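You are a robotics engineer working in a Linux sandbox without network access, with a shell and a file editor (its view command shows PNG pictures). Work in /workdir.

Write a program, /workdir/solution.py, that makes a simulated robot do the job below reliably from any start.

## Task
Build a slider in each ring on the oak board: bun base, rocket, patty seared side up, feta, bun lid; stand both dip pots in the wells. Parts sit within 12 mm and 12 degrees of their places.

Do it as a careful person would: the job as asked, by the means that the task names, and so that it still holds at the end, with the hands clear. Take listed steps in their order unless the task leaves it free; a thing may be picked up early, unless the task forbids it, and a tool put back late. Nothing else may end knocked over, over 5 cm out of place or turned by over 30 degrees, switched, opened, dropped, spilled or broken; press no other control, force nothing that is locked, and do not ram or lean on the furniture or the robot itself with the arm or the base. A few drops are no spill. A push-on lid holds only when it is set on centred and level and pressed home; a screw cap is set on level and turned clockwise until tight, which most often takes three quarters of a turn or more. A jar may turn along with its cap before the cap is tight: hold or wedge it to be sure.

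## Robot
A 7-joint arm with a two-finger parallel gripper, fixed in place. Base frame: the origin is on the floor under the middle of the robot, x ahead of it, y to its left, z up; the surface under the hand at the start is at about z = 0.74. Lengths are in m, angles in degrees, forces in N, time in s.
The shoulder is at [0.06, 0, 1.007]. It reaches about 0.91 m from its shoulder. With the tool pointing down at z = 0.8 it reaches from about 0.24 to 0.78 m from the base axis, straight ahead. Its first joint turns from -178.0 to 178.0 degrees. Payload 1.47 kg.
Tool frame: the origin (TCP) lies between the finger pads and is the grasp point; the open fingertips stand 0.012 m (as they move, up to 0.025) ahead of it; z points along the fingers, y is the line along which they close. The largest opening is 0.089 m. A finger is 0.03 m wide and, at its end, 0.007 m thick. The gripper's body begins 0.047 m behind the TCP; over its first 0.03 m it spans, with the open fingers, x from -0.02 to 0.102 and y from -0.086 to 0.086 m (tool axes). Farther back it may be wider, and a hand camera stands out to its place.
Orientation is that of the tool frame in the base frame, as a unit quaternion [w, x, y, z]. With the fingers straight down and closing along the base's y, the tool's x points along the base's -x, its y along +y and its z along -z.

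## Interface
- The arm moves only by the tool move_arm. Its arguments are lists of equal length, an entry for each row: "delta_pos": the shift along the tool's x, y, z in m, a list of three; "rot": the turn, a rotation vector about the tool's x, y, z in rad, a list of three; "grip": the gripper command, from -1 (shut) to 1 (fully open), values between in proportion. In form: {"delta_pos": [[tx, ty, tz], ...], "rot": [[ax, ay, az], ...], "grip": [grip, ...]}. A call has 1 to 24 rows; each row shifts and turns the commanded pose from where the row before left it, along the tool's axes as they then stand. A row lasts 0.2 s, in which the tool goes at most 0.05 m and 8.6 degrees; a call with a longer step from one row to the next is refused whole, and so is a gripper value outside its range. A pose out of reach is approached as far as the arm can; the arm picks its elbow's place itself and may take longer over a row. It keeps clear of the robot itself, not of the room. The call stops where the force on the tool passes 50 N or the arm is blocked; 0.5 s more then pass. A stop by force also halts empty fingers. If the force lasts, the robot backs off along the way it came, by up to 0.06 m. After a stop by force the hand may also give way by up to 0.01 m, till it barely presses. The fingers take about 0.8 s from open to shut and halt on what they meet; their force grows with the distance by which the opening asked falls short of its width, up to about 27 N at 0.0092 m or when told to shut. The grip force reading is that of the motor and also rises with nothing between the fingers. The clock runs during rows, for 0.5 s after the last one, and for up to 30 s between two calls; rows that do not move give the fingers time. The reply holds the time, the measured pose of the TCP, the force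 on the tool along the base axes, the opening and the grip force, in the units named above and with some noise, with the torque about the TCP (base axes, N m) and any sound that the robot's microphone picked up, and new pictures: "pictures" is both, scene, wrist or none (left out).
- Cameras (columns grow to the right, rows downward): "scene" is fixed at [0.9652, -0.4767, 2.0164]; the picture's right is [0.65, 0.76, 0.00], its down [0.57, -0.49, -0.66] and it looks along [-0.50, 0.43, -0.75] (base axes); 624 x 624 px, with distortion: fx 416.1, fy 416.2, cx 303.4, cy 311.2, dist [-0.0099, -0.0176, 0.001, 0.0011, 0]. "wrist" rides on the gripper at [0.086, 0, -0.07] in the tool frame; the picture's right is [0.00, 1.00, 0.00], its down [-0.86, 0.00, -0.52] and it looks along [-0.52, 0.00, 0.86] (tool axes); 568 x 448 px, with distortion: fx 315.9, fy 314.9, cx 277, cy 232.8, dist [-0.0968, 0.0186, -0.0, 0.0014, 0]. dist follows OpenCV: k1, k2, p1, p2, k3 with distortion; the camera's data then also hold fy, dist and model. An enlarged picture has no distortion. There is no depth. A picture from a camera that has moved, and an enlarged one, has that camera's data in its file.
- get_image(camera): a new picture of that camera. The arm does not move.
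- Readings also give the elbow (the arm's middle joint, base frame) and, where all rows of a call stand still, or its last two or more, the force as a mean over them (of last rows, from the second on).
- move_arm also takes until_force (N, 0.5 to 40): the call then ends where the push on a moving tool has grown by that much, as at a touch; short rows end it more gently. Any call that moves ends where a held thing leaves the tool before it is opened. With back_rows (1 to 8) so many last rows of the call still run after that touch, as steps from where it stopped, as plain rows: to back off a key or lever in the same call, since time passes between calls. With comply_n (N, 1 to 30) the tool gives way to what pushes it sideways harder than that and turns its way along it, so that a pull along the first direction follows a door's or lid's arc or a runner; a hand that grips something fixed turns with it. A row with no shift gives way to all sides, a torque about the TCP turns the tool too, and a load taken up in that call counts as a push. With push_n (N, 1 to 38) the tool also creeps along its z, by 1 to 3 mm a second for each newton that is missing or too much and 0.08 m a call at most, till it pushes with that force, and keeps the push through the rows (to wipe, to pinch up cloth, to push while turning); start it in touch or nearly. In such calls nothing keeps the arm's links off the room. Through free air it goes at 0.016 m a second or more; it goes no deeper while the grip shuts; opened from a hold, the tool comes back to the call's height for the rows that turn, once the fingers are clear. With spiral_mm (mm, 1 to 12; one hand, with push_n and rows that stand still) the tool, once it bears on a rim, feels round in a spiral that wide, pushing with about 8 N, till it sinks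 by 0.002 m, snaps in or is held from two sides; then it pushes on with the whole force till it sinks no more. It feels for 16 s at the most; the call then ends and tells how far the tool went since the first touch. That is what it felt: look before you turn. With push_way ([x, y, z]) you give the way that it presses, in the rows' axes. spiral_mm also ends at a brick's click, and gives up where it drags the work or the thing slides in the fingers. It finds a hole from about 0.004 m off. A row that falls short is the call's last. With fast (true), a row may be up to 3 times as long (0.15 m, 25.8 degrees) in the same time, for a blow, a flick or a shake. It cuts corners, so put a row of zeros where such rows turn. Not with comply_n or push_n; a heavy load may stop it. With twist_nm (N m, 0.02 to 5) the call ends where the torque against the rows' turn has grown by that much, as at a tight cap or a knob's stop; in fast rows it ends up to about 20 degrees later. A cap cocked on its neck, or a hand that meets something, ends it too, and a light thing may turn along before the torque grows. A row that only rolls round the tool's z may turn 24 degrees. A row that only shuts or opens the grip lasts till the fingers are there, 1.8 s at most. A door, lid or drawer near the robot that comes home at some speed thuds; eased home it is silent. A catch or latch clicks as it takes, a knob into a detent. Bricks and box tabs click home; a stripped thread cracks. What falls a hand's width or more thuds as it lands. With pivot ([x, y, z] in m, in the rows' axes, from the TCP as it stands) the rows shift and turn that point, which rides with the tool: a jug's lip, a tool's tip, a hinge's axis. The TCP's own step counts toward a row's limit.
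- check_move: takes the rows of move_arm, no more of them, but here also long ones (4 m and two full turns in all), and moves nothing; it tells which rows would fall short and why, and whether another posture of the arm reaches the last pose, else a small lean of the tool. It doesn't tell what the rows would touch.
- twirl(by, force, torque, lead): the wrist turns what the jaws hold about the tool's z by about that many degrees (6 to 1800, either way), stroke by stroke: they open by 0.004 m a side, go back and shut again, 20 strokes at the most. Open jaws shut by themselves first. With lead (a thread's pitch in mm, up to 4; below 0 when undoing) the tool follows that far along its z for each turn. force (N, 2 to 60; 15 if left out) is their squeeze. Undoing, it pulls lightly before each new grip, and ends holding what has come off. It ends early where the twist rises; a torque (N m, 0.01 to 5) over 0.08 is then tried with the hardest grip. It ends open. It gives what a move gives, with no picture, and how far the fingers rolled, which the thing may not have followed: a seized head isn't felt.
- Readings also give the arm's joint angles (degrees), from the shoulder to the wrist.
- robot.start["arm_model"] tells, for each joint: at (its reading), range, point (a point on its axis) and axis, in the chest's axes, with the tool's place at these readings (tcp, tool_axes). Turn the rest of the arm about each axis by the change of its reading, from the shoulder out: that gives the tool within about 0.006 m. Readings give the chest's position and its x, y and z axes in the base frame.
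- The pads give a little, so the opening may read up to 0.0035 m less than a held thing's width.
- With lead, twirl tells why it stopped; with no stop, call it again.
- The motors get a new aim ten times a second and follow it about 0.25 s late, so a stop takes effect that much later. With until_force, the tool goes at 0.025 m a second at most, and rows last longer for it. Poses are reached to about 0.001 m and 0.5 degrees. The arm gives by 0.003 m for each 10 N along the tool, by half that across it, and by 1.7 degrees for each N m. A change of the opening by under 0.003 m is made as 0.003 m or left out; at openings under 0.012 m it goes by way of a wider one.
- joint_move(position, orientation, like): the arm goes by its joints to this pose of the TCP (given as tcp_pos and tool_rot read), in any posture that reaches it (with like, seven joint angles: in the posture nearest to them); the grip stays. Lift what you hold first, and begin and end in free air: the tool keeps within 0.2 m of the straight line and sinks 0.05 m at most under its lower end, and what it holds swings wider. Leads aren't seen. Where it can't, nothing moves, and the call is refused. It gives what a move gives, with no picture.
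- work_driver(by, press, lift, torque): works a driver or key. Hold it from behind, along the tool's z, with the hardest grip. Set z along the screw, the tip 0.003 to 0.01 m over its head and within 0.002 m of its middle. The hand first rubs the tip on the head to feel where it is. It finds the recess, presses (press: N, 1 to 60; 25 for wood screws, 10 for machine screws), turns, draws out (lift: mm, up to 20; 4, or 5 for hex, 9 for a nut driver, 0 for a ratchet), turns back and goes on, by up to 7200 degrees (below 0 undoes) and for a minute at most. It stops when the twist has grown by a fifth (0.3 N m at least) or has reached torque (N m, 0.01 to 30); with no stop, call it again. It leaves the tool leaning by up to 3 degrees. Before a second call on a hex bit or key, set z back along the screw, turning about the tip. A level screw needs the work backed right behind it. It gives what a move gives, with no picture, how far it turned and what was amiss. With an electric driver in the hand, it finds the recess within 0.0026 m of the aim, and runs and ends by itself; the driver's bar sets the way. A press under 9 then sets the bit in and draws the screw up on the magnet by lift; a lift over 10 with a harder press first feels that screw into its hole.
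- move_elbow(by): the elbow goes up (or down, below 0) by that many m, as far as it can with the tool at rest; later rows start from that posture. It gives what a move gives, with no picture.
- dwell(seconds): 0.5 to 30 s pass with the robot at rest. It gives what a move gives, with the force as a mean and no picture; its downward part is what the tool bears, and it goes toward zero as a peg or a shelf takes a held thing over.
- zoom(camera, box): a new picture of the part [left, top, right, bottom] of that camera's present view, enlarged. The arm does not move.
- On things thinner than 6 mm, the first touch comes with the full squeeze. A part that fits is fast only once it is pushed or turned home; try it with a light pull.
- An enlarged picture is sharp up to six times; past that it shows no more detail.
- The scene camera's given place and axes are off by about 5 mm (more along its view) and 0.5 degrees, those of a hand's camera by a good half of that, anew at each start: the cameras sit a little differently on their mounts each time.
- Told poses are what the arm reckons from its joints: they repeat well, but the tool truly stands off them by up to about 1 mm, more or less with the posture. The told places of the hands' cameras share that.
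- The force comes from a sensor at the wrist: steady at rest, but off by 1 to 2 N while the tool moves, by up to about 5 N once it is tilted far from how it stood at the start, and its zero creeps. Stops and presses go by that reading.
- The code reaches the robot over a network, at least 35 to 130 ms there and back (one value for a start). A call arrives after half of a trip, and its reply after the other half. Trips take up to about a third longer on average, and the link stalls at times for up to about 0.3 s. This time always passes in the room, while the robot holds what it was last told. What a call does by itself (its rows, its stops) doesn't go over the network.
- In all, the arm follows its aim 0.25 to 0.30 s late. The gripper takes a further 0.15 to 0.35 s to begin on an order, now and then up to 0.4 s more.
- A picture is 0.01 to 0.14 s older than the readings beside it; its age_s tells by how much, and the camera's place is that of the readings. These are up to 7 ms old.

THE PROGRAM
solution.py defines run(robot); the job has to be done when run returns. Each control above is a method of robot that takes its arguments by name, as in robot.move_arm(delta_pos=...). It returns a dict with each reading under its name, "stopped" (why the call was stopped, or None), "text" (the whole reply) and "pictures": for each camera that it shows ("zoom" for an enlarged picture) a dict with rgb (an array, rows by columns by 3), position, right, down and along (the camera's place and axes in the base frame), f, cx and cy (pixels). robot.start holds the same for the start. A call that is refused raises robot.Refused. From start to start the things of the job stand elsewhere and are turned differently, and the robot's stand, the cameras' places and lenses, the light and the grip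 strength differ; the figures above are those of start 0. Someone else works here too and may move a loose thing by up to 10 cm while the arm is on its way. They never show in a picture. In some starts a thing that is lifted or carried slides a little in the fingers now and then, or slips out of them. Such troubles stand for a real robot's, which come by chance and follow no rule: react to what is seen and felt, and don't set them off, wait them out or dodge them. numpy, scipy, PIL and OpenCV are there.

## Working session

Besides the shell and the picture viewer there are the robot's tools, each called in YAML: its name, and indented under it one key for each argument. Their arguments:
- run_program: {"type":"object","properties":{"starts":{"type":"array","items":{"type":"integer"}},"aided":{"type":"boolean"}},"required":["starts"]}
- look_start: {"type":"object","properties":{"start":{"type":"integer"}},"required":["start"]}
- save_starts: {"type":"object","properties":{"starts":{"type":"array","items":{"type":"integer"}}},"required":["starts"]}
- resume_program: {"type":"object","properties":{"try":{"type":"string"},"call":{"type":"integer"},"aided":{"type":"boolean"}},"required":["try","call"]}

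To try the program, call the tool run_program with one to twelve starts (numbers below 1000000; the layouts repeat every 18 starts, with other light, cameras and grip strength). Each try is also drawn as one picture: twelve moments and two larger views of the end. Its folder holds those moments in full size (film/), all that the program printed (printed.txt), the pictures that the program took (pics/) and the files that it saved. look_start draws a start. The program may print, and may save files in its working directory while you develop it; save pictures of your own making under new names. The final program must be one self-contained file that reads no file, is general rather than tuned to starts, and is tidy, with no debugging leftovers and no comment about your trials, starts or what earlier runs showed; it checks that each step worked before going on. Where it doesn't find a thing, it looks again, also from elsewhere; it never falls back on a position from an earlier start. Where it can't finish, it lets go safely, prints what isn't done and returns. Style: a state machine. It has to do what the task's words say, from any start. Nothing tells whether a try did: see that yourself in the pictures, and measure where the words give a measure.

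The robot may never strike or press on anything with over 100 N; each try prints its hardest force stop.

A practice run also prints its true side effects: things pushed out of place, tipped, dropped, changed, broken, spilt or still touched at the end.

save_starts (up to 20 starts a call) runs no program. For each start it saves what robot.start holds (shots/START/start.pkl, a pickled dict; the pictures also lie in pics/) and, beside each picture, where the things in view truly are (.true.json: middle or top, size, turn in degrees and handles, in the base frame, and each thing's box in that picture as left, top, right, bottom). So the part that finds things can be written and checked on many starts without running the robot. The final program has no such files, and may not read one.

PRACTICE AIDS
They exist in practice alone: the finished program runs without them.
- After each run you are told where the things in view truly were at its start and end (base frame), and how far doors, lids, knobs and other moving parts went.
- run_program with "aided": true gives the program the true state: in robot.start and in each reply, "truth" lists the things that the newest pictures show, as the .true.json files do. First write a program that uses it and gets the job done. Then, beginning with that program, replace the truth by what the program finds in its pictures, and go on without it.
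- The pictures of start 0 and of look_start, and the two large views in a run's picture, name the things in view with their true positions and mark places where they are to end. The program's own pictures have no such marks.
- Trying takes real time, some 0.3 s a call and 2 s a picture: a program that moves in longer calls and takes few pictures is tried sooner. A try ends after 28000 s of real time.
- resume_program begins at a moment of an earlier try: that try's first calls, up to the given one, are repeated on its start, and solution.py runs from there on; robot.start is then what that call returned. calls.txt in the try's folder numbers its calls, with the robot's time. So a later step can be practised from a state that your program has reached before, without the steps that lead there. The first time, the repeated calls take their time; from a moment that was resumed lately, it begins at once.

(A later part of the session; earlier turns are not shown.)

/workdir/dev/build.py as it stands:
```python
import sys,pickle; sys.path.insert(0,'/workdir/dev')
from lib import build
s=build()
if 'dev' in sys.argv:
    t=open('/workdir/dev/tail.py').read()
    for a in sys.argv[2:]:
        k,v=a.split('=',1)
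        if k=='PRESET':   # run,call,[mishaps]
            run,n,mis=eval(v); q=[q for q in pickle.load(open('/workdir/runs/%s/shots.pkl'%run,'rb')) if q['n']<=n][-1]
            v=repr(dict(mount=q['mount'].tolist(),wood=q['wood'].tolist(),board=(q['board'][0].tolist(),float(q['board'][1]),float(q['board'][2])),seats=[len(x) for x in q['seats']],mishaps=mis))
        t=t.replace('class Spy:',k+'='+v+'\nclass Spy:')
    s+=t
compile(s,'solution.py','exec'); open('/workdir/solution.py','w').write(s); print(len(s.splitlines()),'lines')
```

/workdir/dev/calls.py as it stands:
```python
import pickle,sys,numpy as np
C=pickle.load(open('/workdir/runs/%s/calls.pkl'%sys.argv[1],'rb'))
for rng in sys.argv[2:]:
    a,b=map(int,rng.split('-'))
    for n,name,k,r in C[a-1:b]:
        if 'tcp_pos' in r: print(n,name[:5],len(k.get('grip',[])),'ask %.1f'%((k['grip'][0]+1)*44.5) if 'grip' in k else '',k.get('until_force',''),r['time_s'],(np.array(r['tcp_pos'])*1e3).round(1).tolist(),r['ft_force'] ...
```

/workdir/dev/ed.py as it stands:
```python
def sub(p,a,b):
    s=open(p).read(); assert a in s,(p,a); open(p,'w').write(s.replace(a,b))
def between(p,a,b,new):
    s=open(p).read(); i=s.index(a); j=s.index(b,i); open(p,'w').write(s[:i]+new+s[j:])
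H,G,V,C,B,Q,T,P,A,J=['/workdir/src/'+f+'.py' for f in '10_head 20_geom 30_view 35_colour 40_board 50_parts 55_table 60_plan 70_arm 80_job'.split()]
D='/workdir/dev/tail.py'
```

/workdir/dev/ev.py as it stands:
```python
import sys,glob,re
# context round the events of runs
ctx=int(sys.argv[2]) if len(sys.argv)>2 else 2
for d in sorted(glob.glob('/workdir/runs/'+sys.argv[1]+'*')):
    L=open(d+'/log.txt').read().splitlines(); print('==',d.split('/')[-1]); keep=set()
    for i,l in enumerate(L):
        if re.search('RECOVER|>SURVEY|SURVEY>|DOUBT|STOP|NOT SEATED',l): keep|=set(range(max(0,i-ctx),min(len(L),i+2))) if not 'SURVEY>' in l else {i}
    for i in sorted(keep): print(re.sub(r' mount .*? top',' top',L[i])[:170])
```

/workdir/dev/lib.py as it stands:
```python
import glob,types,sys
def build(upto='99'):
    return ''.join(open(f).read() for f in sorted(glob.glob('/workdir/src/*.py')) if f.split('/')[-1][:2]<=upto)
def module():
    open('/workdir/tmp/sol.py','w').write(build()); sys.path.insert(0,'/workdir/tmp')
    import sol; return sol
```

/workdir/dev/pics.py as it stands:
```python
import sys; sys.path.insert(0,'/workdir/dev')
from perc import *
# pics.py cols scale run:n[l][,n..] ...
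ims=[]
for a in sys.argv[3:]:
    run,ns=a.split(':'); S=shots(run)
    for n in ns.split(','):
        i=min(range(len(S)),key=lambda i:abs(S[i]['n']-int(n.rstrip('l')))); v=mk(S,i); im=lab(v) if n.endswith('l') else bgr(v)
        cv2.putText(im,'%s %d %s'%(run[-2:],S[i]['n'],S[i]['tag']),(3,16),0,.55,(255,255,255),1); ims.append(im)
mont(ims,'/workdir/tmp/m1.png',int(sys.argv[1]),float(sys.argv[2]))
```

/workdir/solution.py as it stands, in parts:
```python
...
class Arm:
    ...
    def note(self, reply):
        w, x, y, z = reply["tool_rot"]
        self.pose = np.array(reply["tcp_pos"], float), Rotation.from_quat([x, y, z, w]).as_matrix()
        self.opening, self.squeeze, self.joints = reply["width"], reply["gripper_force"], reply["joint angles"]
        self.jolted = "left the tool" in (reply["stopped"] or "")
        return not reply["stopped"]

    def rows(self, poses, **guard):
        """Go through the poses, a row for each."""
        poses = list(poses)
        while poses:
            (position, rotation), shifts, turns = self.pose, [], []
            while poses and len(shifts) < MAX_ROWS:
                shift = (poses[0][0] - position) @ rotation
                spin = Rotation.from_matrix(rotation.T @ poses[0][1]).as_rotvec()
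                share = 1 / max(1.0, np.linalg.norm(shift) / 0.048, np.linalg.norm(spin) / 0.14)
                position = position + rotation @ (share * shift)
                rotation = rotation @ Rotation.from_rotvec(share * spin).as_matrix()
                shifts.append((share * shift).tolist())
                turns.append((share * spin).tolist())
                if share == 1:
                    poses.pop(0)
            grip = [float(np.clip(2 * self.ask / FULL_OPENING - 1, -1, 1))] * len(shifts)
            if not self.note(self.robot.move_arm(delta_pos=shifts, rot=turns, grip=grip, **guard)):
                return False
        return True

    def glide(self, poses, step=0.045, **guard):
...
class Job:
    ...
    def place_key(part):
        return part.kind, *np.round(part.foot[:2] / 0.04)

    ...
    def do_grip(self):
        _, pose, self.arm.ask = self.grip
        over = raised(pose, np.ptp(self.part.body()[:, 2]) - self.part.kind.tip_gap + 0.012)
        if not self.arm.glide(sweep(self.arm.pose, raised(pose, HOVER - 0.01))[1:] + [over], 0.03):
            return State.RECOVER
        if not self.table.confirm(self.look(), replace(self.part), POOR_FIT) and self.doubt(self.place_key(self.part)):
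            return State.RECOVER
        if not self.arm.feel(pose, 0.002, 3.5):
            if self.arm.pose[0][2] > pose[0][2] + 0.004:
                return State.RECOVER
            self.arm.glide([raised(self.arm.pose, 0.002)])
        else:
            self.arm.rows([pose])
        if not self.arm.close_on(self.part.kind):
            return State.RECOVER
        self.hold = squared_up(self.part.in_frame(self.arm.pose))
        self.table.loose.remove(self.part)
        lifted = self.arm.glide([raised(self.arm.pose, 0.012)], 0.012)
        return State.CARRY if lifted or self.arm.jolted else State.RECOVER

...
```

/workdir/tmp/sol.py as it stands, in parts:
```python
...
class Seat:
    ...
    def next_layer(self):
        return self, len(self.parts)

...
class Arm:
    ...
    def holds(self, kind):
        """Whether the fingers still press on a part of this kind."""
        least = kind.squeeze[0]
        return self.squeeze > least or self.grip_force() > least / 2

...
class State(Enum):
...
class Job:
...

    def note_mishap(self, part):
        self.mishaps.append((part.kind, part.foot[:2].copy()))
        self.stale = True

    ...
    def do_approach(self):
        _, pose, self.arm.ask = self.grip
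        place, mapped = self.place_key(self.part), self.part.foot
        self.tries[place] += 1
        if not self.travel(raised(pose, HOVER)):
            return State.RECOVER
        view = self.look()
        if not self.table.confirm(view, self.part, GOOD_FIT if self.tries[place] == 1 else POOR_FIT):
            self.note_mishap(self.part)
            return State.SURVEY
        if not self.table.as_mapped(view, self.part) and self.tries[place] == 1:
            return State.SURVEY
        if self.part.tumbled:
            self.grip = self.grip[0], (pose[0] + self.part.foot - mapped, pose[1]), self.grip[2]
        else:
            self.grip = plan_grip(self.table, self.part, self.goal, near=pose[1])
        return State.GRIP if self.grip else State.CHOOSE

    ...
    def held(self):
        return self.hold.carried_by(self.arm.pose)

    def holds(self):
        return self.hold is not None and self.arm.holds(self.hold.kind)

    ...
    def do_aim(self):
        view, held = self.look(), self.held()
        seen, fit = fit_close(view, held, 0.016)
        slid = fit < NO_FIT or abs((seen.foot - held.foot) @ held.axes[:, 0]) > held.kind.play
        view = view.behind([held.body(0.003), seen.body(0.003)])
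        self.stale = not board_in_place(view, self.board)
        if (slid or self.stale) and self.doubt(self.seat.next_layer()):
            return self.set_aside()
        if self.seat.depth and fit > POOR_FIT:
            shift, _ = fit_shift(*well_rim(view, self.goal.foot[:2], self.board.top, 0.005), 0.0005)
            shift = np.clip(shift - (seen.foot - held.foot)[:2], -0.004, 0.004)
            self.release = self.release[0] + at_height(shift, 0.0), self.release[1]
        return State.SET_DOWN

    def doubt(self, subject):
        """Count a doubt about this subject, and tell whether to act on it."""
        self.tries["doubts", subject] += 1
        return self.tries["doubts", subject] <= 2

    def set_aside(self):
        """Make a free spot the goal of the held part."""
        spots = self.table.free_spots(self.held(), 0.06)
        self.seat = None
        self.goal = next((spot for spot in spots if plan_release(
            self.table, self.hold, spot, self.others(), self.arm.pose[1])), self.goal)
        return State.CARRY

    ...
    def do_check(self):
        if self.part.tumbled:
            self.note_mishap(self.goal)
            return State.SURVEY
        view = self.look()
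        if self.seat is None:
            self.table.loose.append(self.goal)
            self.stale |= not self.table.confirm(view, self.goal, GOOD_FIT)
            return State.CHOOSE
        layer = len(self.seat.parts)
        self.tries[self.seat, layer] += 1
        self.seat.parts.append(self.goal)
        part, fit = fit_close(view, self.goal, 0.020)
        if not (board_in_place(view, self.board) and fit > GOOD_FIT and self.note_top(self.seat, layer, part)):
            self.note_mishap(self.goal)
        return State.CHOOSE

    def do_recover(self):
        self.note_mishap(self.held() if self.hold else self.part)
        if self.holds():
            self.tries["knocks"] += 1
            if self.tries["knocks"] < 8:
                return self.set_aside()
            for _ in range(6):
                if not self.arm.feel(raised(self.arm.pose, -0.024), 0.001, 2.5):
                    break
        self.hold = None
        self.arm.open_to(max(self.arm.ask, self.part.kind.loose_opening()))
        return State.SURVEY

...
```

```bash
cd /workdir && cat > tmp/e3.py <<'EOF'
import sys; sys.path.insert(0,'/workdir/dev')
from ed import *
sub(J,'''    def note_mishap(self, part):
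        self.mishaps''','''    def note_mishap(self, part, trouble):
        print(f"A {part.kind.name} {trouble}.")
        self.mishaps''')
sub(J,'''            self.note_mishap(self.part)
            return State.SURVEY''','''            self.note_mishap(self.part, "is not where it was seen before")
            return State.SURVEY''')
sub(J,'''            self.note_mishap(self.goal)
            return State.SURVEY''','''            self.note_mishap(self.goal, "had tumbled and is set down anew")
            return State.SURVEY''')
sub(J,'''            self.note_mishap(self.goal)
        return State.CHOOSE''','''            self.note_mishap(self.goal, f"does not show in its place in {self.seat.name}")
        return State.CHOOSE''')
sub(J,'''        self.note_mishap(self.held() if self.hold else self.part)
        if self.holds():
            self.tries["knocks"] += 1
''','''        if not self.hold:
            self.note_mishap(self.part, "gave no grip, or the hand was stopped near it")
        elif not self.holds():
            self.note_mishap(self.held(), "has slipped out of the fingers")
        else:
            self.note_mishap(self.held(), "did not get to its place")
            self.tries["knocks"] += 1
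''')
sub(J,'''        if (slid or self.stale) and self.doubt(self.seat.next_layer()):
            return self.set_aside()
''','''        if (slid or self.stale) and self.doubt(self.seat.next_layer()):
            print(f"A {held.kind.name} has slid in the fingers." if slid else "The board is not where it was.")
            return self.set_aside()
''')
EOF
python3 tmp/e3.py && python3 dev/build.py dev; awk 'length>120{print FILENAME": "FNR": "length}' src/*.py
```

```text
1678 lines
```

run_program:
  starts: [72,73,74,75,76,77]
  aided: true

```text
start 72: the program ran to its end; ended at 666 s after 361 calls; force stops 0; side effects: none; picture: runs/041_start72/film.png
truly, at the start (base frame, m): oak tasting board middle [0.545, 0.02, 0.749], turned -89.0 degrees; bun base middle [0.334, 0.337, 0.756], turned 170.0 degrees; bun base middle [0.422, 0.347, 0.756], turned -83.0 degrees; bun base middle [0.503, 0.459, 0.748], turned -90.0 degrees; rocket tuft middle [0.384, -0.185, 0.753], turned -33.0 degrees; rocket tuft middle [0.467, -0.217, 0.753], turned -23.0 degrees; rocket tuft middle [0.781, -0.234, 0.745], turned -130.0 degrees; goat patty middle [0.327, -0.301, 0.749], turned -64.0 degrees; goat patty middle [0.502, -0.31, 0.757], turned -163.0 degrees; goat patty middle [0.693, -0.186, 0.749], turned 19.0 degrees; feta slice middle [0.423, -0.34, 0.753], turned 79.0 degrees; feta slice middle [0.33, -0.406, 0.745], turned 66.0 degrees; feta slice middle [0.615, -0.408, 0.753], turned 63.0 degrees; bun lid middle [0.368, 0.247, 0.759], turned 170.0 degrees; bun lid middle [0.336, 0.427, 0.751], turned -28.0 degrees; bun lid middle [0.523, 0.373, 0.759], turned -138.0 degrees
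truly, at the end (base frame, m): oak tasting board middle [0.545, 0.02, 0.749], turned -89.0 degrees; bun base middle [0.58, -0.075, 0.766], turned -115.0 degrees; bun base middle [0.576, 0.116, 0.766], turned -112.0 degrees; rocket tuft middle [0.578, 0.116, 0.779], turned -2.0 degrees; rocket tuft middle [0.583, -0.073, 0.779], turned -173.0 degrees; goat patty middle [0.583, -0.074, 0.793], turned -63.0 degrees; goat patty middle [0.578, 0.115, 0.793], turned 28.0 degrees; bun lid middle [0.582, -0.073, 0.823], turned 145.0 degrees; bun lid middle [0.578, 0.116, 0.823], turned -62.0 degrees; bun lid middle [0.58, 0.021, 0.823], turned -155.0 degrees; dip pot middle [0.5, -0.028, 0.767], turned -128.0 degrees; dip pot middle [0.496, 0.066, 0.767], turned -165.0 degrees
A rocket gave no grip, or the hand was stopped near it.
All three sliders and both pots are in place.
t 666 calls 361 ['118:GRIP>RECOVER(rocket)', '210:CARRY>CARRY(patty)']

start 73: the program ran to its end; ended at 623 s after 339 calls; force stops 0; side effects: none; picture: runs/041_start73/film.png
truly, at the start (base frame, m): oak tasting board middle [0.456, 0.154, 0.749], turned 170.0 degrees; bun base middle [0.249, 0.405, 0.756], turned 0.0 degrees; bun base middle [0.214, 0.489, 0.753], turned -27.0 degrees; bun base middle [0.44, 0.434, 0.756], turned -176.0 degrees; rocket tuft middle [0.279, -0.087, 0.753], turned 43.0 degrees; rocket tuft middle [0.395, -0.099, 0.753], turned -95.0 degrees; rocket tuft middle [0.488, -0.123, 0.753], turned -176.0 degrees; goat patty middle [0.316, -0.21, 0.757], turned 150.0 degrees; goat patty middle [0.45, -0.195, 0.757], turned 80.0 degrees; goat patty middle [0.63, -0.146, 0.749], turned -34.0 degrees; feta slice middle [0.316, -0.297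, 0.753], turned -150.0 degrees; feta slice middle [0.228, -0.211, 0.745], turned 51.0 degrees; feta slice middle [0.488, -0.297, 0.753], turned -56.0 degrees; bun lid middle [0.3, 0.56, 0.751], turned -99.0 degrees; bun lid middle [0.354, 0.347, 0.759], turned -143.0 degrees; bun lid middle [0.44, 0.347, 0.759], turned -96.0 degrees
truly, at the end (base frame, m): oak tasting board middle [0.456, 0.154, 0.749], turned 170.0 degrees; bun base middle [0.449, 0.119, 0.766], turned -29.0 degrees; bun base middle [0.355, 0.134, 0.766], turned -123.0 degrees; bun base middle [0.543, 0.102, 0.766], turned 167.0 degrees; rocket tuft middle [0.451, 0.119, 0.779], turned 66.0 degrees; rocket tuft middle [0.542, 0.103, 0.779], turned -85.0 degrees; rocket tuft middle [0.356, 0.136, 0.779], turned -176.0 degrees; goat patty middle [0.543, 0.102, 0.793], turned -174.0 degrees; goat patty middle [0.449, 0.119, 0.793], turned 102.0 degrees; goat patty middle [0.357, 0.136, 0.793], turned -13.0 degrees; feta slice middle [0.357, 0.135, 0.807], turned -15.0 degrees; bun lid middle [0.356, 0.136, 0.823], turned -121.0 degrees; bun lid middle [0.451, 0.12, 0.823], turned -157.0 degrees; bun lid middle [0.544, 0.103, 0.823], turned -105.0 degrees; dip pot middle [0.511, 0.191, 0.767], turned 72.0 degrees; dip pot middle [0.417, 0.209, 0.767], turned -180.0 degrees
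All three sliders and both pots are in place.
t 622 calls 339 []

start 74: the program ran to its end; ended at 618 s after 331 calls; force stops 0; side effects: none; picture: runs/041_start74/film.png
truly, at the start (base frame, m): oak tasting board middle [0.584, 0.071, 0.749], turned -99.0 degrees; bun base middle [0.393, 0.425, 0.756], turned 45.0 degrees; bun base middle [0.476, 0.462, 0.748], turned -85.0 degrees; bun base middle [0.587, 0.463, 0.748], turned -117.0 degrees; rocket tuft middle [0.385, -0.17, 0.745], turned -123.0 degrees; rocket tuft middle [0.429, -0.084, 0.745], turned 72.0 degrees; rocket tuft middle [0.658, -0.14, 0.753], turned 14.0 degrees; goat patty middle [0.467, -0.244, 0.757], turned 110.0 degrees; goat patty middle [0.552, -0.26, 0.757], turned -163.0 degrees; goat patty middle [0.749, -0.156, 0.749], turned -101.0 degrees; feta slice middle [0.395, -0.351, 0.745], turned 151.0 degrees; feta slice middle [0.552, -0.347, 0.753], turned -103.0 degrees; feta slice middle [0.669, -0.324, 0.753], turned -178.0 degrees; bun lid middle [0.416, 0.298, 0.759], turned 171.0 degrees; bun lid middle [0.502, 0.3, 0.759], turned -142.0 degrees; bun lid middle [0.582, 0.34, 0.759], turned -91.0 degrees
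truly, at the end (base frame, m): oak tasting board middle [0.584, 0.071, 0.749], turned -99.0 degrees; bun base middle [0.62, 0.067, 0.766], turned 19.0 degrees; bun base middle [0.633, 0.159, 0.766], turned -137.0 degrees; bun base middle [0.602, -0.028, 0.766], turned 169.0 degrees; rocket tuft middle [0.634, 0.16, 0.779], turned 59.0 degrees; rocket tuft middle [0.619, 0.066, 0.779], turned 24.0 degrees; goat patty middle [0.603, -0.026, 0.793], turned 117.0 degrees; goat patty middle [0.618, 0.067, 0.793], turned -148.0 degrees; goat patty middle [0.635, 0.16, 0.793], turned -83.0 degrees; bun lid middle [0.635, 0.161, 0.823], turned 171.0 degrees; bun lid middle [0.604, -0.027, 0.823], turned -158.0 degrees; bun lid middle [0.62, 0.066, 0.823], turned -98.0 degrees; dip pot middle [0.53, 0.031, 0.767], turned -1.0 degrees; dip pot middle [0.546, 0.126, 0.767], turned -60.0 degrees
All three sliders and both pots are in place.
t 618 calls 331 []

start 75: the program ran to its end; ended at 869 s after 467 calls; force stops 0; side effects: none; picture: runs/041_start75/film.png
truly, at the start (base frame, m): oak tasting board middle [0.449, 0.01, 0.749], turned -89.0 degrees; bun base middle [0.217, 0.347, 0.754], turned 105.0 degrees; bun base middle [0.415, 0.451, 0.748], turned 175.0 degrees; bun base middle [0.44, 0.334, 0.756], turned -176.0 degrees; rocket tuft middle [0.251, -0.175, 0.749], turned -29.0 degrees; rocket tuft middle [0.395, -0.209, 0.753], turned 71.0 degrees; rocket tuft middle [0.671, -0.142, 0.745], turned -10.0 degrees; goat patty middle [0.262, -0.296, 0.754], turned 27.0 degrees; goat patty middle [0.475, -0.375, 0.757], turned 167.0 degrees; goat patty middle [0.496, -0.211, 0.757], turned -101.0 degrees; feta slice middle [0.226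, -0.398, 0.745], turned -156.0 degrees; feta slice middle [0.402, -0.397, 0.753], turned -103.0 degrees; feta slice middle [0.548, -0.403, 0.75], turned -100.0 degrees; bun lid middle [0.301, 0.403, 0.755], turned -179.0 degrees; bun lid middle [0.353, 0.326, 0.759], turned -61.0 degrees; bun lid middle [0.44, 0.247, 0.759], turned -96.0 degrees
truly, at the end (base frame, m): oak tasting board middle [0.449, 0.01, 0.749], turned -89.0 degrees; bun base middle [0.483, 0.012, 0.766], turned -51.0 degrees; bun base middle [0.483, 0.107, 0.766], turned 158.0 degrees; bun base middle [0.486, -0.085, 0.766], turned 151.0 degrees; rocket tuft middle [0.483, 0.107, 0.779], turned 99.0 degrees; rocket tuft middle [0.484, 0.012, 0.779], turned -5.0 degrees; goat patty middle [0.486, -0.083, 0.793], turned 177.0 degrees; goat patty middle [0.482, 0.106, 0.793], turned -81.0 degrees; bun lid middle [0.481, 0.107, 0.823], turned 127.0 degrees; bun lid middle [0.486, 0.012, 0.823], turned -84.0 degrees; bun lid middle [0.489, -0.083, 0.823], turned -124.0 degrees; dip pot middle [0.403, -0.04, 0.767], turned 119.0 degrees; dip pot middle [0.401, 0.055, 0.767], turned 172.0 degrees
A patty has slipped out of the fingers.
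A bun lid has slipped out of the fingers.
A dip pot has slipped out of the fingers.
All three sliders and both pots are in place.
t 869 calls 467 ['181:CARRY>RECOVER(patty)', '313:CARRY>RECOVER(bun lid)', '385:CARRY>CARRY(dip pot)', '387:CARRY>RECOVER(dip pot)']

start 76: the program ran to its end; ended at 671 s after 344 calls; force stops 0; side effects: none; picture: runs/041_start76/film.png
truly, at the start (base frame, m): oak tasting board middle [0.597, -0.09, 0.749], turned -90.0 degrees; bun base middle [0.507, 0.224, 0.756], turned -178.0 degrees; bun base middle [0.415, 0.35, 0.748], turned 87.0 degrees; bun base middle [0.59, 0.234, 0.756], turned -176.0 degrees; rocket tuft middle [0.497, -0.295, 0.753], turned 127.0 degrees; rocket tuft middle [0.388, -0.3, 0.745], turned 118.0 degrees; rocket tuft middle [0.759, -0.349, 0.745], turned 25.0 degrees; goat patty middle [0.392, -0.398, 0.749], turned -160.0 degrees; goat patty middle [0.541, -0.378, 0.757], turned 116.0 degrees; goat patty middle [0.67, -0.314, 0.757], turned -41.0 degrees; feta slice middle [0.427, -0.475, 0.753], turned -24.0 degrees; feta slice middle [0.552, -0.497, 0.753], turned -103.0 degrees; feta slice middle [0.638, -0.497, 0.753], turned -56.0 degrees; bun lid middle [0.369, 0.151, 0.757], turned -39.0 degrees; bun lid middle [0.504, 0.147, 0.759], turned -143.0 degrees; bun lid middle [0.59, 0.347, 0.751], turned 103.0 degrees
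truly, at the end (base frame, m): oak tasting board middle [0.597, -0.09, 0.749], turned -90.0 degrees; bun base middle [0.629, -0.089, 0.766], turned 146.0 degrees; bun base middle [0.63, -0.183, 0.766], turned 164.0 degrees; rocket tuft middle [0.634, -0.089, 0.779], turned 123.0 degrees; rocket tuft middle [0.632, -0.185, 0.779], turned -7.0 degrees; goat patty middle [0.633, -0.183, 0.793], turned -170.0 degrees; goat patty middle [0.632, -0.089, 0.793], turned 127.0 degrees; goat patty middle [0.633, 0.006, 0.793], turned -33.0 degrees; bun lid middle [0.631, -0.087, 0.823], turned 98.0 degrees; bun lid middle [0.633, -0.183, 0.823], turned -161.0 degrees; bun lid middle [0.631, 0.007, 0.823], turned 92.0 degrees; dip pot middle [0.55, -0.041, 0.767], turned 72.0 degrees; dip pot middle [0.55, -0.136, 0.767], turned -173.0 degrees; bun board middle [0.547, 0.19, 0.744], turned -90.0 degrees
All three sliders and both pots are in place.
t 671 calls 344 []

start 77: the program ran to its end; ended at 668 s after 366 calls; force stops 0; side effects: none; picture: runs/041_start77/film.png
truly, at the start (base frame, m): oak tasting board middle [0.497, 0.06, 0.749], turned -90.0 degrees; bun base middle [0.293, 0.377, 0.756], turned 30.0 degrees; bun base middle [0.389, 0.348, 0.756], turned -90.0 degrees; bun base middle [0.49, 0.383, 0.756], turned -176.0 degrees; rocket tuft middle [0.362, -0.137, 0.753], turned -48.0 degrees; rocket tuft middle [0.452, -0.173, 0.753], turned 137.0 degrees; goat patty middle [0.303, -0.259, 0.753], turned 125.0 degrees; goat patty middle [0.452, -0.26, 0.757], turned -163.0 degrees; goat patty middle [0.645, -0.142, 0.749], turned 131.0 degrees; feta slice middle [0.452, -0.347, 0.753], turned -103.0 degrees; bun lid middle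 [0.318, 0.297, 0.759], turned 170.0 degrees; bun lid middle [0.335, 0.496, 0.751], turned 122.0 degrees; bun lid middle [0.49, 0.297, 0.759], turned -96.0 degrees; dip pot middle [0.672, 0.383, 0.758], turned 17.0 degrees; dip pot middle [0.583, 0.325, 0.766], turned -154.0 degrees; bun board middle [0.447, 0.34, 0.744], turned -90.0 degrees
truly, at the end (base frame, m): oak tasting board middle [0.497, 0.06, 0.749], turned -90.0 degrees; bun base middle [0.532, 0.155, 0.766], turned 11.0 degrees; bun base middle [0.533, 0.059, 0.766], turned 169.0 degrees; rocket tuft middle [0.532, 0.154, 0.779], turned -25.0 degrees; rocket tuft middle [0.532, 0.06, 0.779], turned 150.0 degrees; goat patty middle [0.534, -0.036, 0.793], turned -2.0 degrees; goat patty middle [0.532, 0.06, 0.793], turned -143.0 degrees; goat patty middle [0.531, 0.155, 0.793], turned 143.0 degrees; bun lid middle [0.534, 0.06, 0.823], turned 148.0 degrees; bun lid middle [0.534, 0.154, 0.823], turned 121.0 degrees; bun lid middle [0.534, -0.036, 0.823], turned -117.0 degrees; dip pot middle [0.449, 0.107, 0.767], turned -50.0 degrees; dip pot middle [0.45, 0.013, 0.767], turned -164.0 degrees
truly, parts that move: brown carton left top flap turns from 90 (shut) to 0 (open) degrees: 0 at the start, 0 to 0 on the way, 0 at the end
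A bun lid gave no grip, or the hand was stopped near it.
All three sliders and both pots are in place.
t 668 calls 366 ['272:GRIP>RECOVER(bun lid)']
```

```bash
cd /workdir; python3 dev/ev.py 041_start72 3; python3 dev/ev.py 041_start77 3;  python3 dev/ev.py 041_start75 2
```

```text
== 041_start72
28 52s SURVEY>CHOOSE {'bun lid': 3, 'feta': 3, 'patty': 3, 'bun base': 3, 'dip pot': 2, 'rocket': 3} top 758.0 seats [0, 0, 0, 0, 0] board err [0.5 0.8] 0.2
114 217s CHOOSE>APPROACH rocket at [ 781.5 -233.5  740. ] -> ring 3
116 221s APPROACH>GRIP err [-2.   0.7 -0. ] tilt 0/0 cost 3.3 lean 20 op 74 J [-18.  52.  -1.  67.   1.  41.  -1.]
  over: fit 0.00 [0. 0. 0.]
118 224s GRIP>RECOVER ask 74.0 w 73.5 gf 0.1 calls 2
119 225s RECOVER>SURVEY 
149 262s SURVEY>CHOOSE {'patty': 3, 'feta': 3, 'dip pot': 2, 'bun lid': 3, 'rocket': 1} top 758.0 seats [2, 2, 1, 0, 0] board err [0.5 0.8] 0.2
201 369s APPROACH>GRIP err [ 0.2 -0.8 -0. ] tilt 0/0 cost 0.6 lean 0 op 76 J [-19.  -1. -29. 142.  -0.  39. -30.]
  over: fit 0.88 [ 0.1 -0.   0. ]
209 382s GRIP>CARRY ask 46.0 w 46.9 gf 1.5 calls 8 hold [-0.3  0.  25.6]
  STOP 210 move_arm stopped in row 22: the held thing left the tool; the commanded pose is now the measured one [0.1, 0.4, -0.4]
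210 388s CARRY>CARRY gf 1.3 J [  0.  16.  -8. 121.   3.  42.   6.]
== 041_start77
28 52s SURVEY>CHOOSE {'patty': 3, 'dip pot': 2, 'bun base': 3, 'feta': 3, 'bun lid': 3, 'rocket': 3} top 758.0 seats [0, 0, 0, 0, 0] board err [ 1.5 -0.3] -0.0
268 502s CHOOSE>APPROACH bun lid at [336.3 494.8 740. ] -> ring 1
270 507s APPROACH>GRIP err [-0.6  1.7 -0. ] tilt 0/0 cost 0.0 lean 0 op 78 J [ 36.  30.  29. 103. -18.  52.  12.]
  over: fit 0.00 [0. 0. 0.]
272 509s GRIP>RECOVER ask 78.0 w 77.7 gf 0.2 calls 2
273 510s RECOVER>SURVEY 
304 550s SURVEY>CHOOSE {'bun lid': 1, 'dip pot': 2} top 758.0 seats [4, 5, 5, 0, 0] board err [ 1.5 -0.3] -0.0
== 041_start75
28 54s SURVEY>CHOOSE {'patty': 3, 'dip pot': 2, 'feta': 3, 'bun base': 3, 'bun lid': 3, 'rocket': 3} top 757.3 seats [0, 0, 0, 0, 0] board err [-0.5  0.9] 0.8
166 342s CHOOSE>APPROACH patty at [ 476.7 -373.   747.3] -> ring 3
168 346s APPROACH>GRIP err [-0.6 -2.5  0.7] tilt 0/0 cost 0.0 lean 0 op 76 J [-28.  26. -16. 105.  10.  50.  -6.]
  STOP 176 move_arm stopped in row 4: the held thing left the tool; the commanded pose is now the measured one [0.7, 0.5, -0.7]
  over: fit 0.85 [ 0.  -0.1  0. ]
176 360s GRIP>CARRY ask 46.0 w 45.5 gf 0.0 calls 8 hold [-0.3  0.  26.4]
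181 369s CARRY>RECOVER gf 0.0 J [ -3.   6.  -8. 135.   1.  39.  19.]
184 373s RECOVER>SURVEY 
215 413s SURVEY>CHOOSE {'patty': 1, 'dip pot': 2, 'feta': 3, 'bun lid': 3} top 757.3 seats [3, 3, 2, 0, 0] board err [-0.5  0.9] 0.8
300 590s CHOOSE>APPROACH bun lid at [348.8 326.8 747.3] -> ring 2
302 595s APPROACH>GRIP err [ 1.9 -2.8  0.7] tilt 0/0 cost 0.1 lean 0 op 78 J [ 21.   5.  27. 134.  -3.  41.   2.]
  STOP 310 move_arm stopped in row 4: the held thing left the tool; the commanded pose is now the measured one [0.6, 0.3, -0.6]
  over: fit 0.86 [-0.3 -0.2  0. ]
310 609s GRIP>CARRY ask 47.5 w 50.8 gf 0.7 calls 8 hold [-0.4 -0.  25.7]
313 612s CARRY>RECOVER gf 0.1 J [ 23.  14.  25. 136. -11.  32.   8.]
316 616s RECOVER>SURVEY 
342 648s SURVEY>CHOOSE {'dip pot': 2, 'bun lid': 2} top 757.3 seats [4, 4, 5, 0, 0] board err [-0.5  0.9] 0.8
  over: fit 0.81 [ 0.1 -0.1  0. ]
384 733s GRIP>CARRY ask 45.0 w 48.1 gf 7.2 calls 8 hold [ 0.3  0.  42.3]
  STOP 385 move_arm stopped in row 6: the held thing left the tool; the commanded pose is now the measured one [0.7, 0.2, 0.0]
385 736s CARRY>CARRY gf 0.1 J [ 24.  26.  14. 111.  -9.  44.   5.]
387 738s CARRY>RECOVER gf 0.1 J [ 24.  26.  14. 111.  -9.  44.   5.]
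390 742s RECOVER>SURVEY 
421 779s SURVEY>CHOOSE {'dip pot': 2} top 757.3 seats [5, 5, 5, 0, 0] board err [-0.5  0.9] 0.8
```

```bash
cd /workdir && python3 dev/calls.py 041_start75 170-184; python3 dev/calls.py 041_start75 304-316; grep -n -A3 "^149 " runs/041_start72/log.txt | cut -c1-200;  grep -n -A3 "^304 " runs/041_start77/log.txt | cut -c1-200; python3 dev/pics.py 4 0.7 041_start72:116,118 041_start77:270,272
```

```text
171 move_ 14 ask 76.0 3.5 352.5 [477.2, -373.7, 773.3] [0.4, 0.6, -0.3] w 0.0763 0.1  
172 move_ 1 ask 76.0  353.4 [477.3, -373.8, 773.4] [0.4, 0.6, -0.6] w 0.0763 0.1  
173 move_ 1 ask 46.0  354.8 [477.3, -373.8, 773.8] [0.2, 0.8, 0.4] w 0.0472 2.6  
174 dwell 0   355.9 [477.3, -373.9, 773.7] [0.5, 0.6, 0.8] w 0.0472 2.4  
175 dwell 0   357.0 [477.3, -373.9, 773.7] [0.6, 0.6, 0.8] w 0.0472 1.8  
176 move_ 4 ask 46.0  359.5 [477.0, -373.6, 784.5] [0.7, 0.5, -0.7] w 0.0455 0.0 stopped in row 4: the held thing left the too 
177 dwell 0   360.8 [476.9, -374.0, 784.9] [0.3, 0.6, 0.2] w 0.0461 0.7  
178 dwell 0   361.8 [476.9, -373.9, 784.9] [0.6, 0.8, 0.3] w 0.0461 0.7  
179 move_ 18 ask 46.0  367.1 [486.1, -83.0, 826.3] [0.5, 0.5, -0.3] w 0.0455 0.1  
180 dwell 0   368.2 [486.1, -83.2, 826.2] [0.6, 0.4, -0.5] w 0.0455 0.1  
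181 dwell 0   369.3 [486.2, -83.2, 826.2] [0.4, 0.4, -0.3] w 0.0455 0.0  
182 dwell 0   370.4 [486.2, -83.2, 826.2] [0.4, 0.4, -0.4] w 0.0455 0.1  
183 dwell 0   371.4 [486.2, -83.2, 826.2] [0.4, 0.4, -0.4] w 0.0455 0.1  
184 move_ 1 ask 62.0  372.9 [486.7, -82.4, 826.3] [0.4, 0.4, -0.4] w 0.0616 0.1  
305 move_ 16 ask 78.0 3.5 601.0 [349.0, 327.1, 772.3] [0.6, 0.2, -0.3] w 0.0776 0.0  
306 move_ 1 ask 78.0  602.0 [349.8, 326.7, 772.7] [0.7, 0.3, -0.4] w 0.0776 0.1  
307 move_ 1 ask 47.5  603.4 [349.9, 326.7, 773.0] [0.7, 0.2, 0.2] w 0.0484 1.9  
308 dwell 0   604.5 [349.9, 326.7, 773.0] [0.7, 0.4, 0.3] w 0.0484 1.5  
309 dwell 0   605.6 [349.9, 326.7, 773.0] [0.8, 0.5, 0.4] w 0.0484 1.5  
310 move_ 4 ask 47.5  608.6 [349.5, 326.4, 785.0] [0.6, 0.3, -0.6] w 0.0508 0.7 stopped in row 4: the held thing left the too 
311 dwell 0   609.9 [349.5, 326.4, 785.0] [0.6, 0.3, -0.7] w 0.0472 0.1  
312 dwell 0   611.0 [349.5, 326.4, 785.0] [0.6, 0.2, -0.6] w 0.0472 0.0  
313 dwell 0   612.1 [349.5, 326.4, 785.0] [0.6, 0.2, -0.6] w 0.0472 0.1  
314 dwell 0   613.2 [349.4, 326.4, 785.0] [0.6, 0.2, -0.6] w 0.0472 0.0  
315 dwell 0   614.3 [349.5, 326.4, 785.0] [0.7, 0.2, -0.6] w 0.0472 0.1  
316 move_ 1 ask 64.0  615.5 [349.5, 326.4, 785.0] [0.6, 0.2, -0.7] w 0.0641 0.0  
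47:149 262s SURVEY>CHOOSE {'patty': 3, 'feta': 3, 'dip pot': 2, 'bun lid': 3, 'rocket': 1} mount [ 1.  -2.7  1.5] [1.7 1.7 0.1] top 758.0 seats [2, 2, 1, 0, 0] board err [0.5 0.8] 0.2
48:149 262s CHOOSE>APPROACH rocket at [ 828.  -202.4  740. ] -> ring 3
49-151 276s APPROACH>GRIP err [-1.8 -0.2 -0. ] tilt 0/0 cost 4.6 lean 27 op 74 J [-11.  58.  -4.  61.  -3.  35.  14.]
50-  over: fit 0.71 [ 0.2 -0.6  0. ]
51-159 288s GRIP>CARRY ask 43.0 w 45.5 gf 6.0 calls 8 hold [-11.4   0.   27.7]
119:304 550s SURVEY>CHOOSE {'bun lid': 1, 'dip pot': 2} mount [ 1.4 -1.  -4.2] [-0.6 -0.   1.3] top 758.0 seats [4, 5, 5, 0, 0] board err [ 1.5 -0.3] -0.0
120:304 550s CHOOSE>APPROACH bun lid at [413.4 531.2 740. ] -> ring 1
121-306 560s APPROACH>GRIP err [-0.8  1.4 -0. ] tilt 0/0 cost 0.0 lean 0 op 78 J [ 46.  41.  14.  81. -10.  59.   6.]
122-  over: fit 0.74 [ 0.2 -0.2  0. ]
123-314 572s GRIP>CARRY ask 47.5 w 48.3 gf 2.6 calls 8 hold [ 0.1 -0.  25.3]
```

View /workdir/tmp/m1.png

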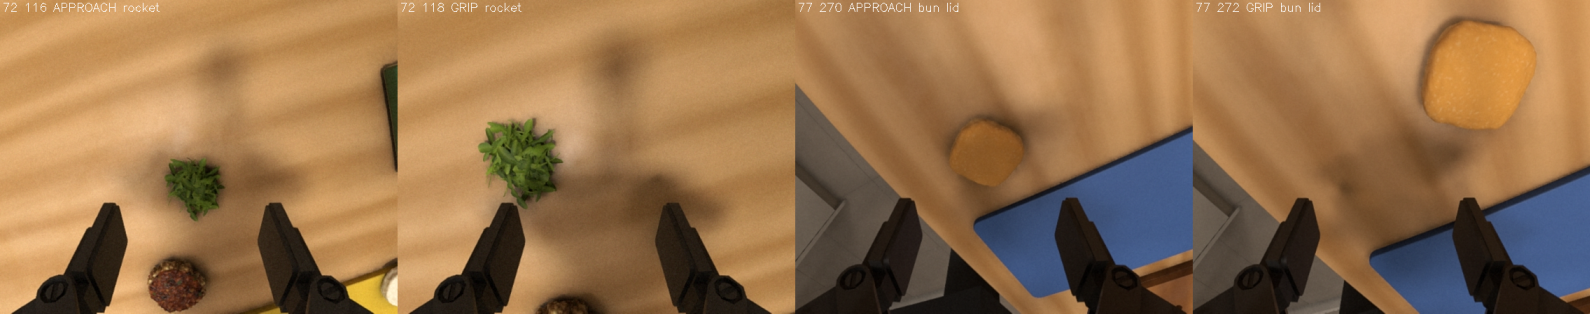

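```bash
cd /workdir && cat > tmp/e4.py <<'EOF'
import sys; sys.path.insert(0,'/workdir/dev')
from ed import *
sub(J,'''POOR_FIT) and self.doubt(self.place_key(self.part)):
            return State.RECOVER
''','''POOR_FIT) and self.doubt(self.place_key(self.part)):
            self.note_mishap(self.part, "is not where it was seen before")
            return State.SURVEY
''')
sub(A,'''            if not self.note(self.robot.move_arm(delta_pos=shifts, rot=turns, grip=grip, **guard)):
                return False
        return True
''','''            try:
                reply = self.robot.move_arm(delta_pos=shifts, rot=turns, grip=grip, **guard)
            except self.robot.Refused:
                return False
            if not self.note(reply):
                return False
        return True
''')
EOF
python3 tmp/e4.py && python3 dev/build.py && awk 'length>120{print FILENAME": "FNR": "length}' solution.py; grep -n "truth\|open(\|pickle\|DEV" solution.py; md5sum solution.py; cp solution.py tmp/final_v1.py
```

```text
1610 lines
d3e40fbed5d4d3bf409589e1c267a3ba  solution.py
```

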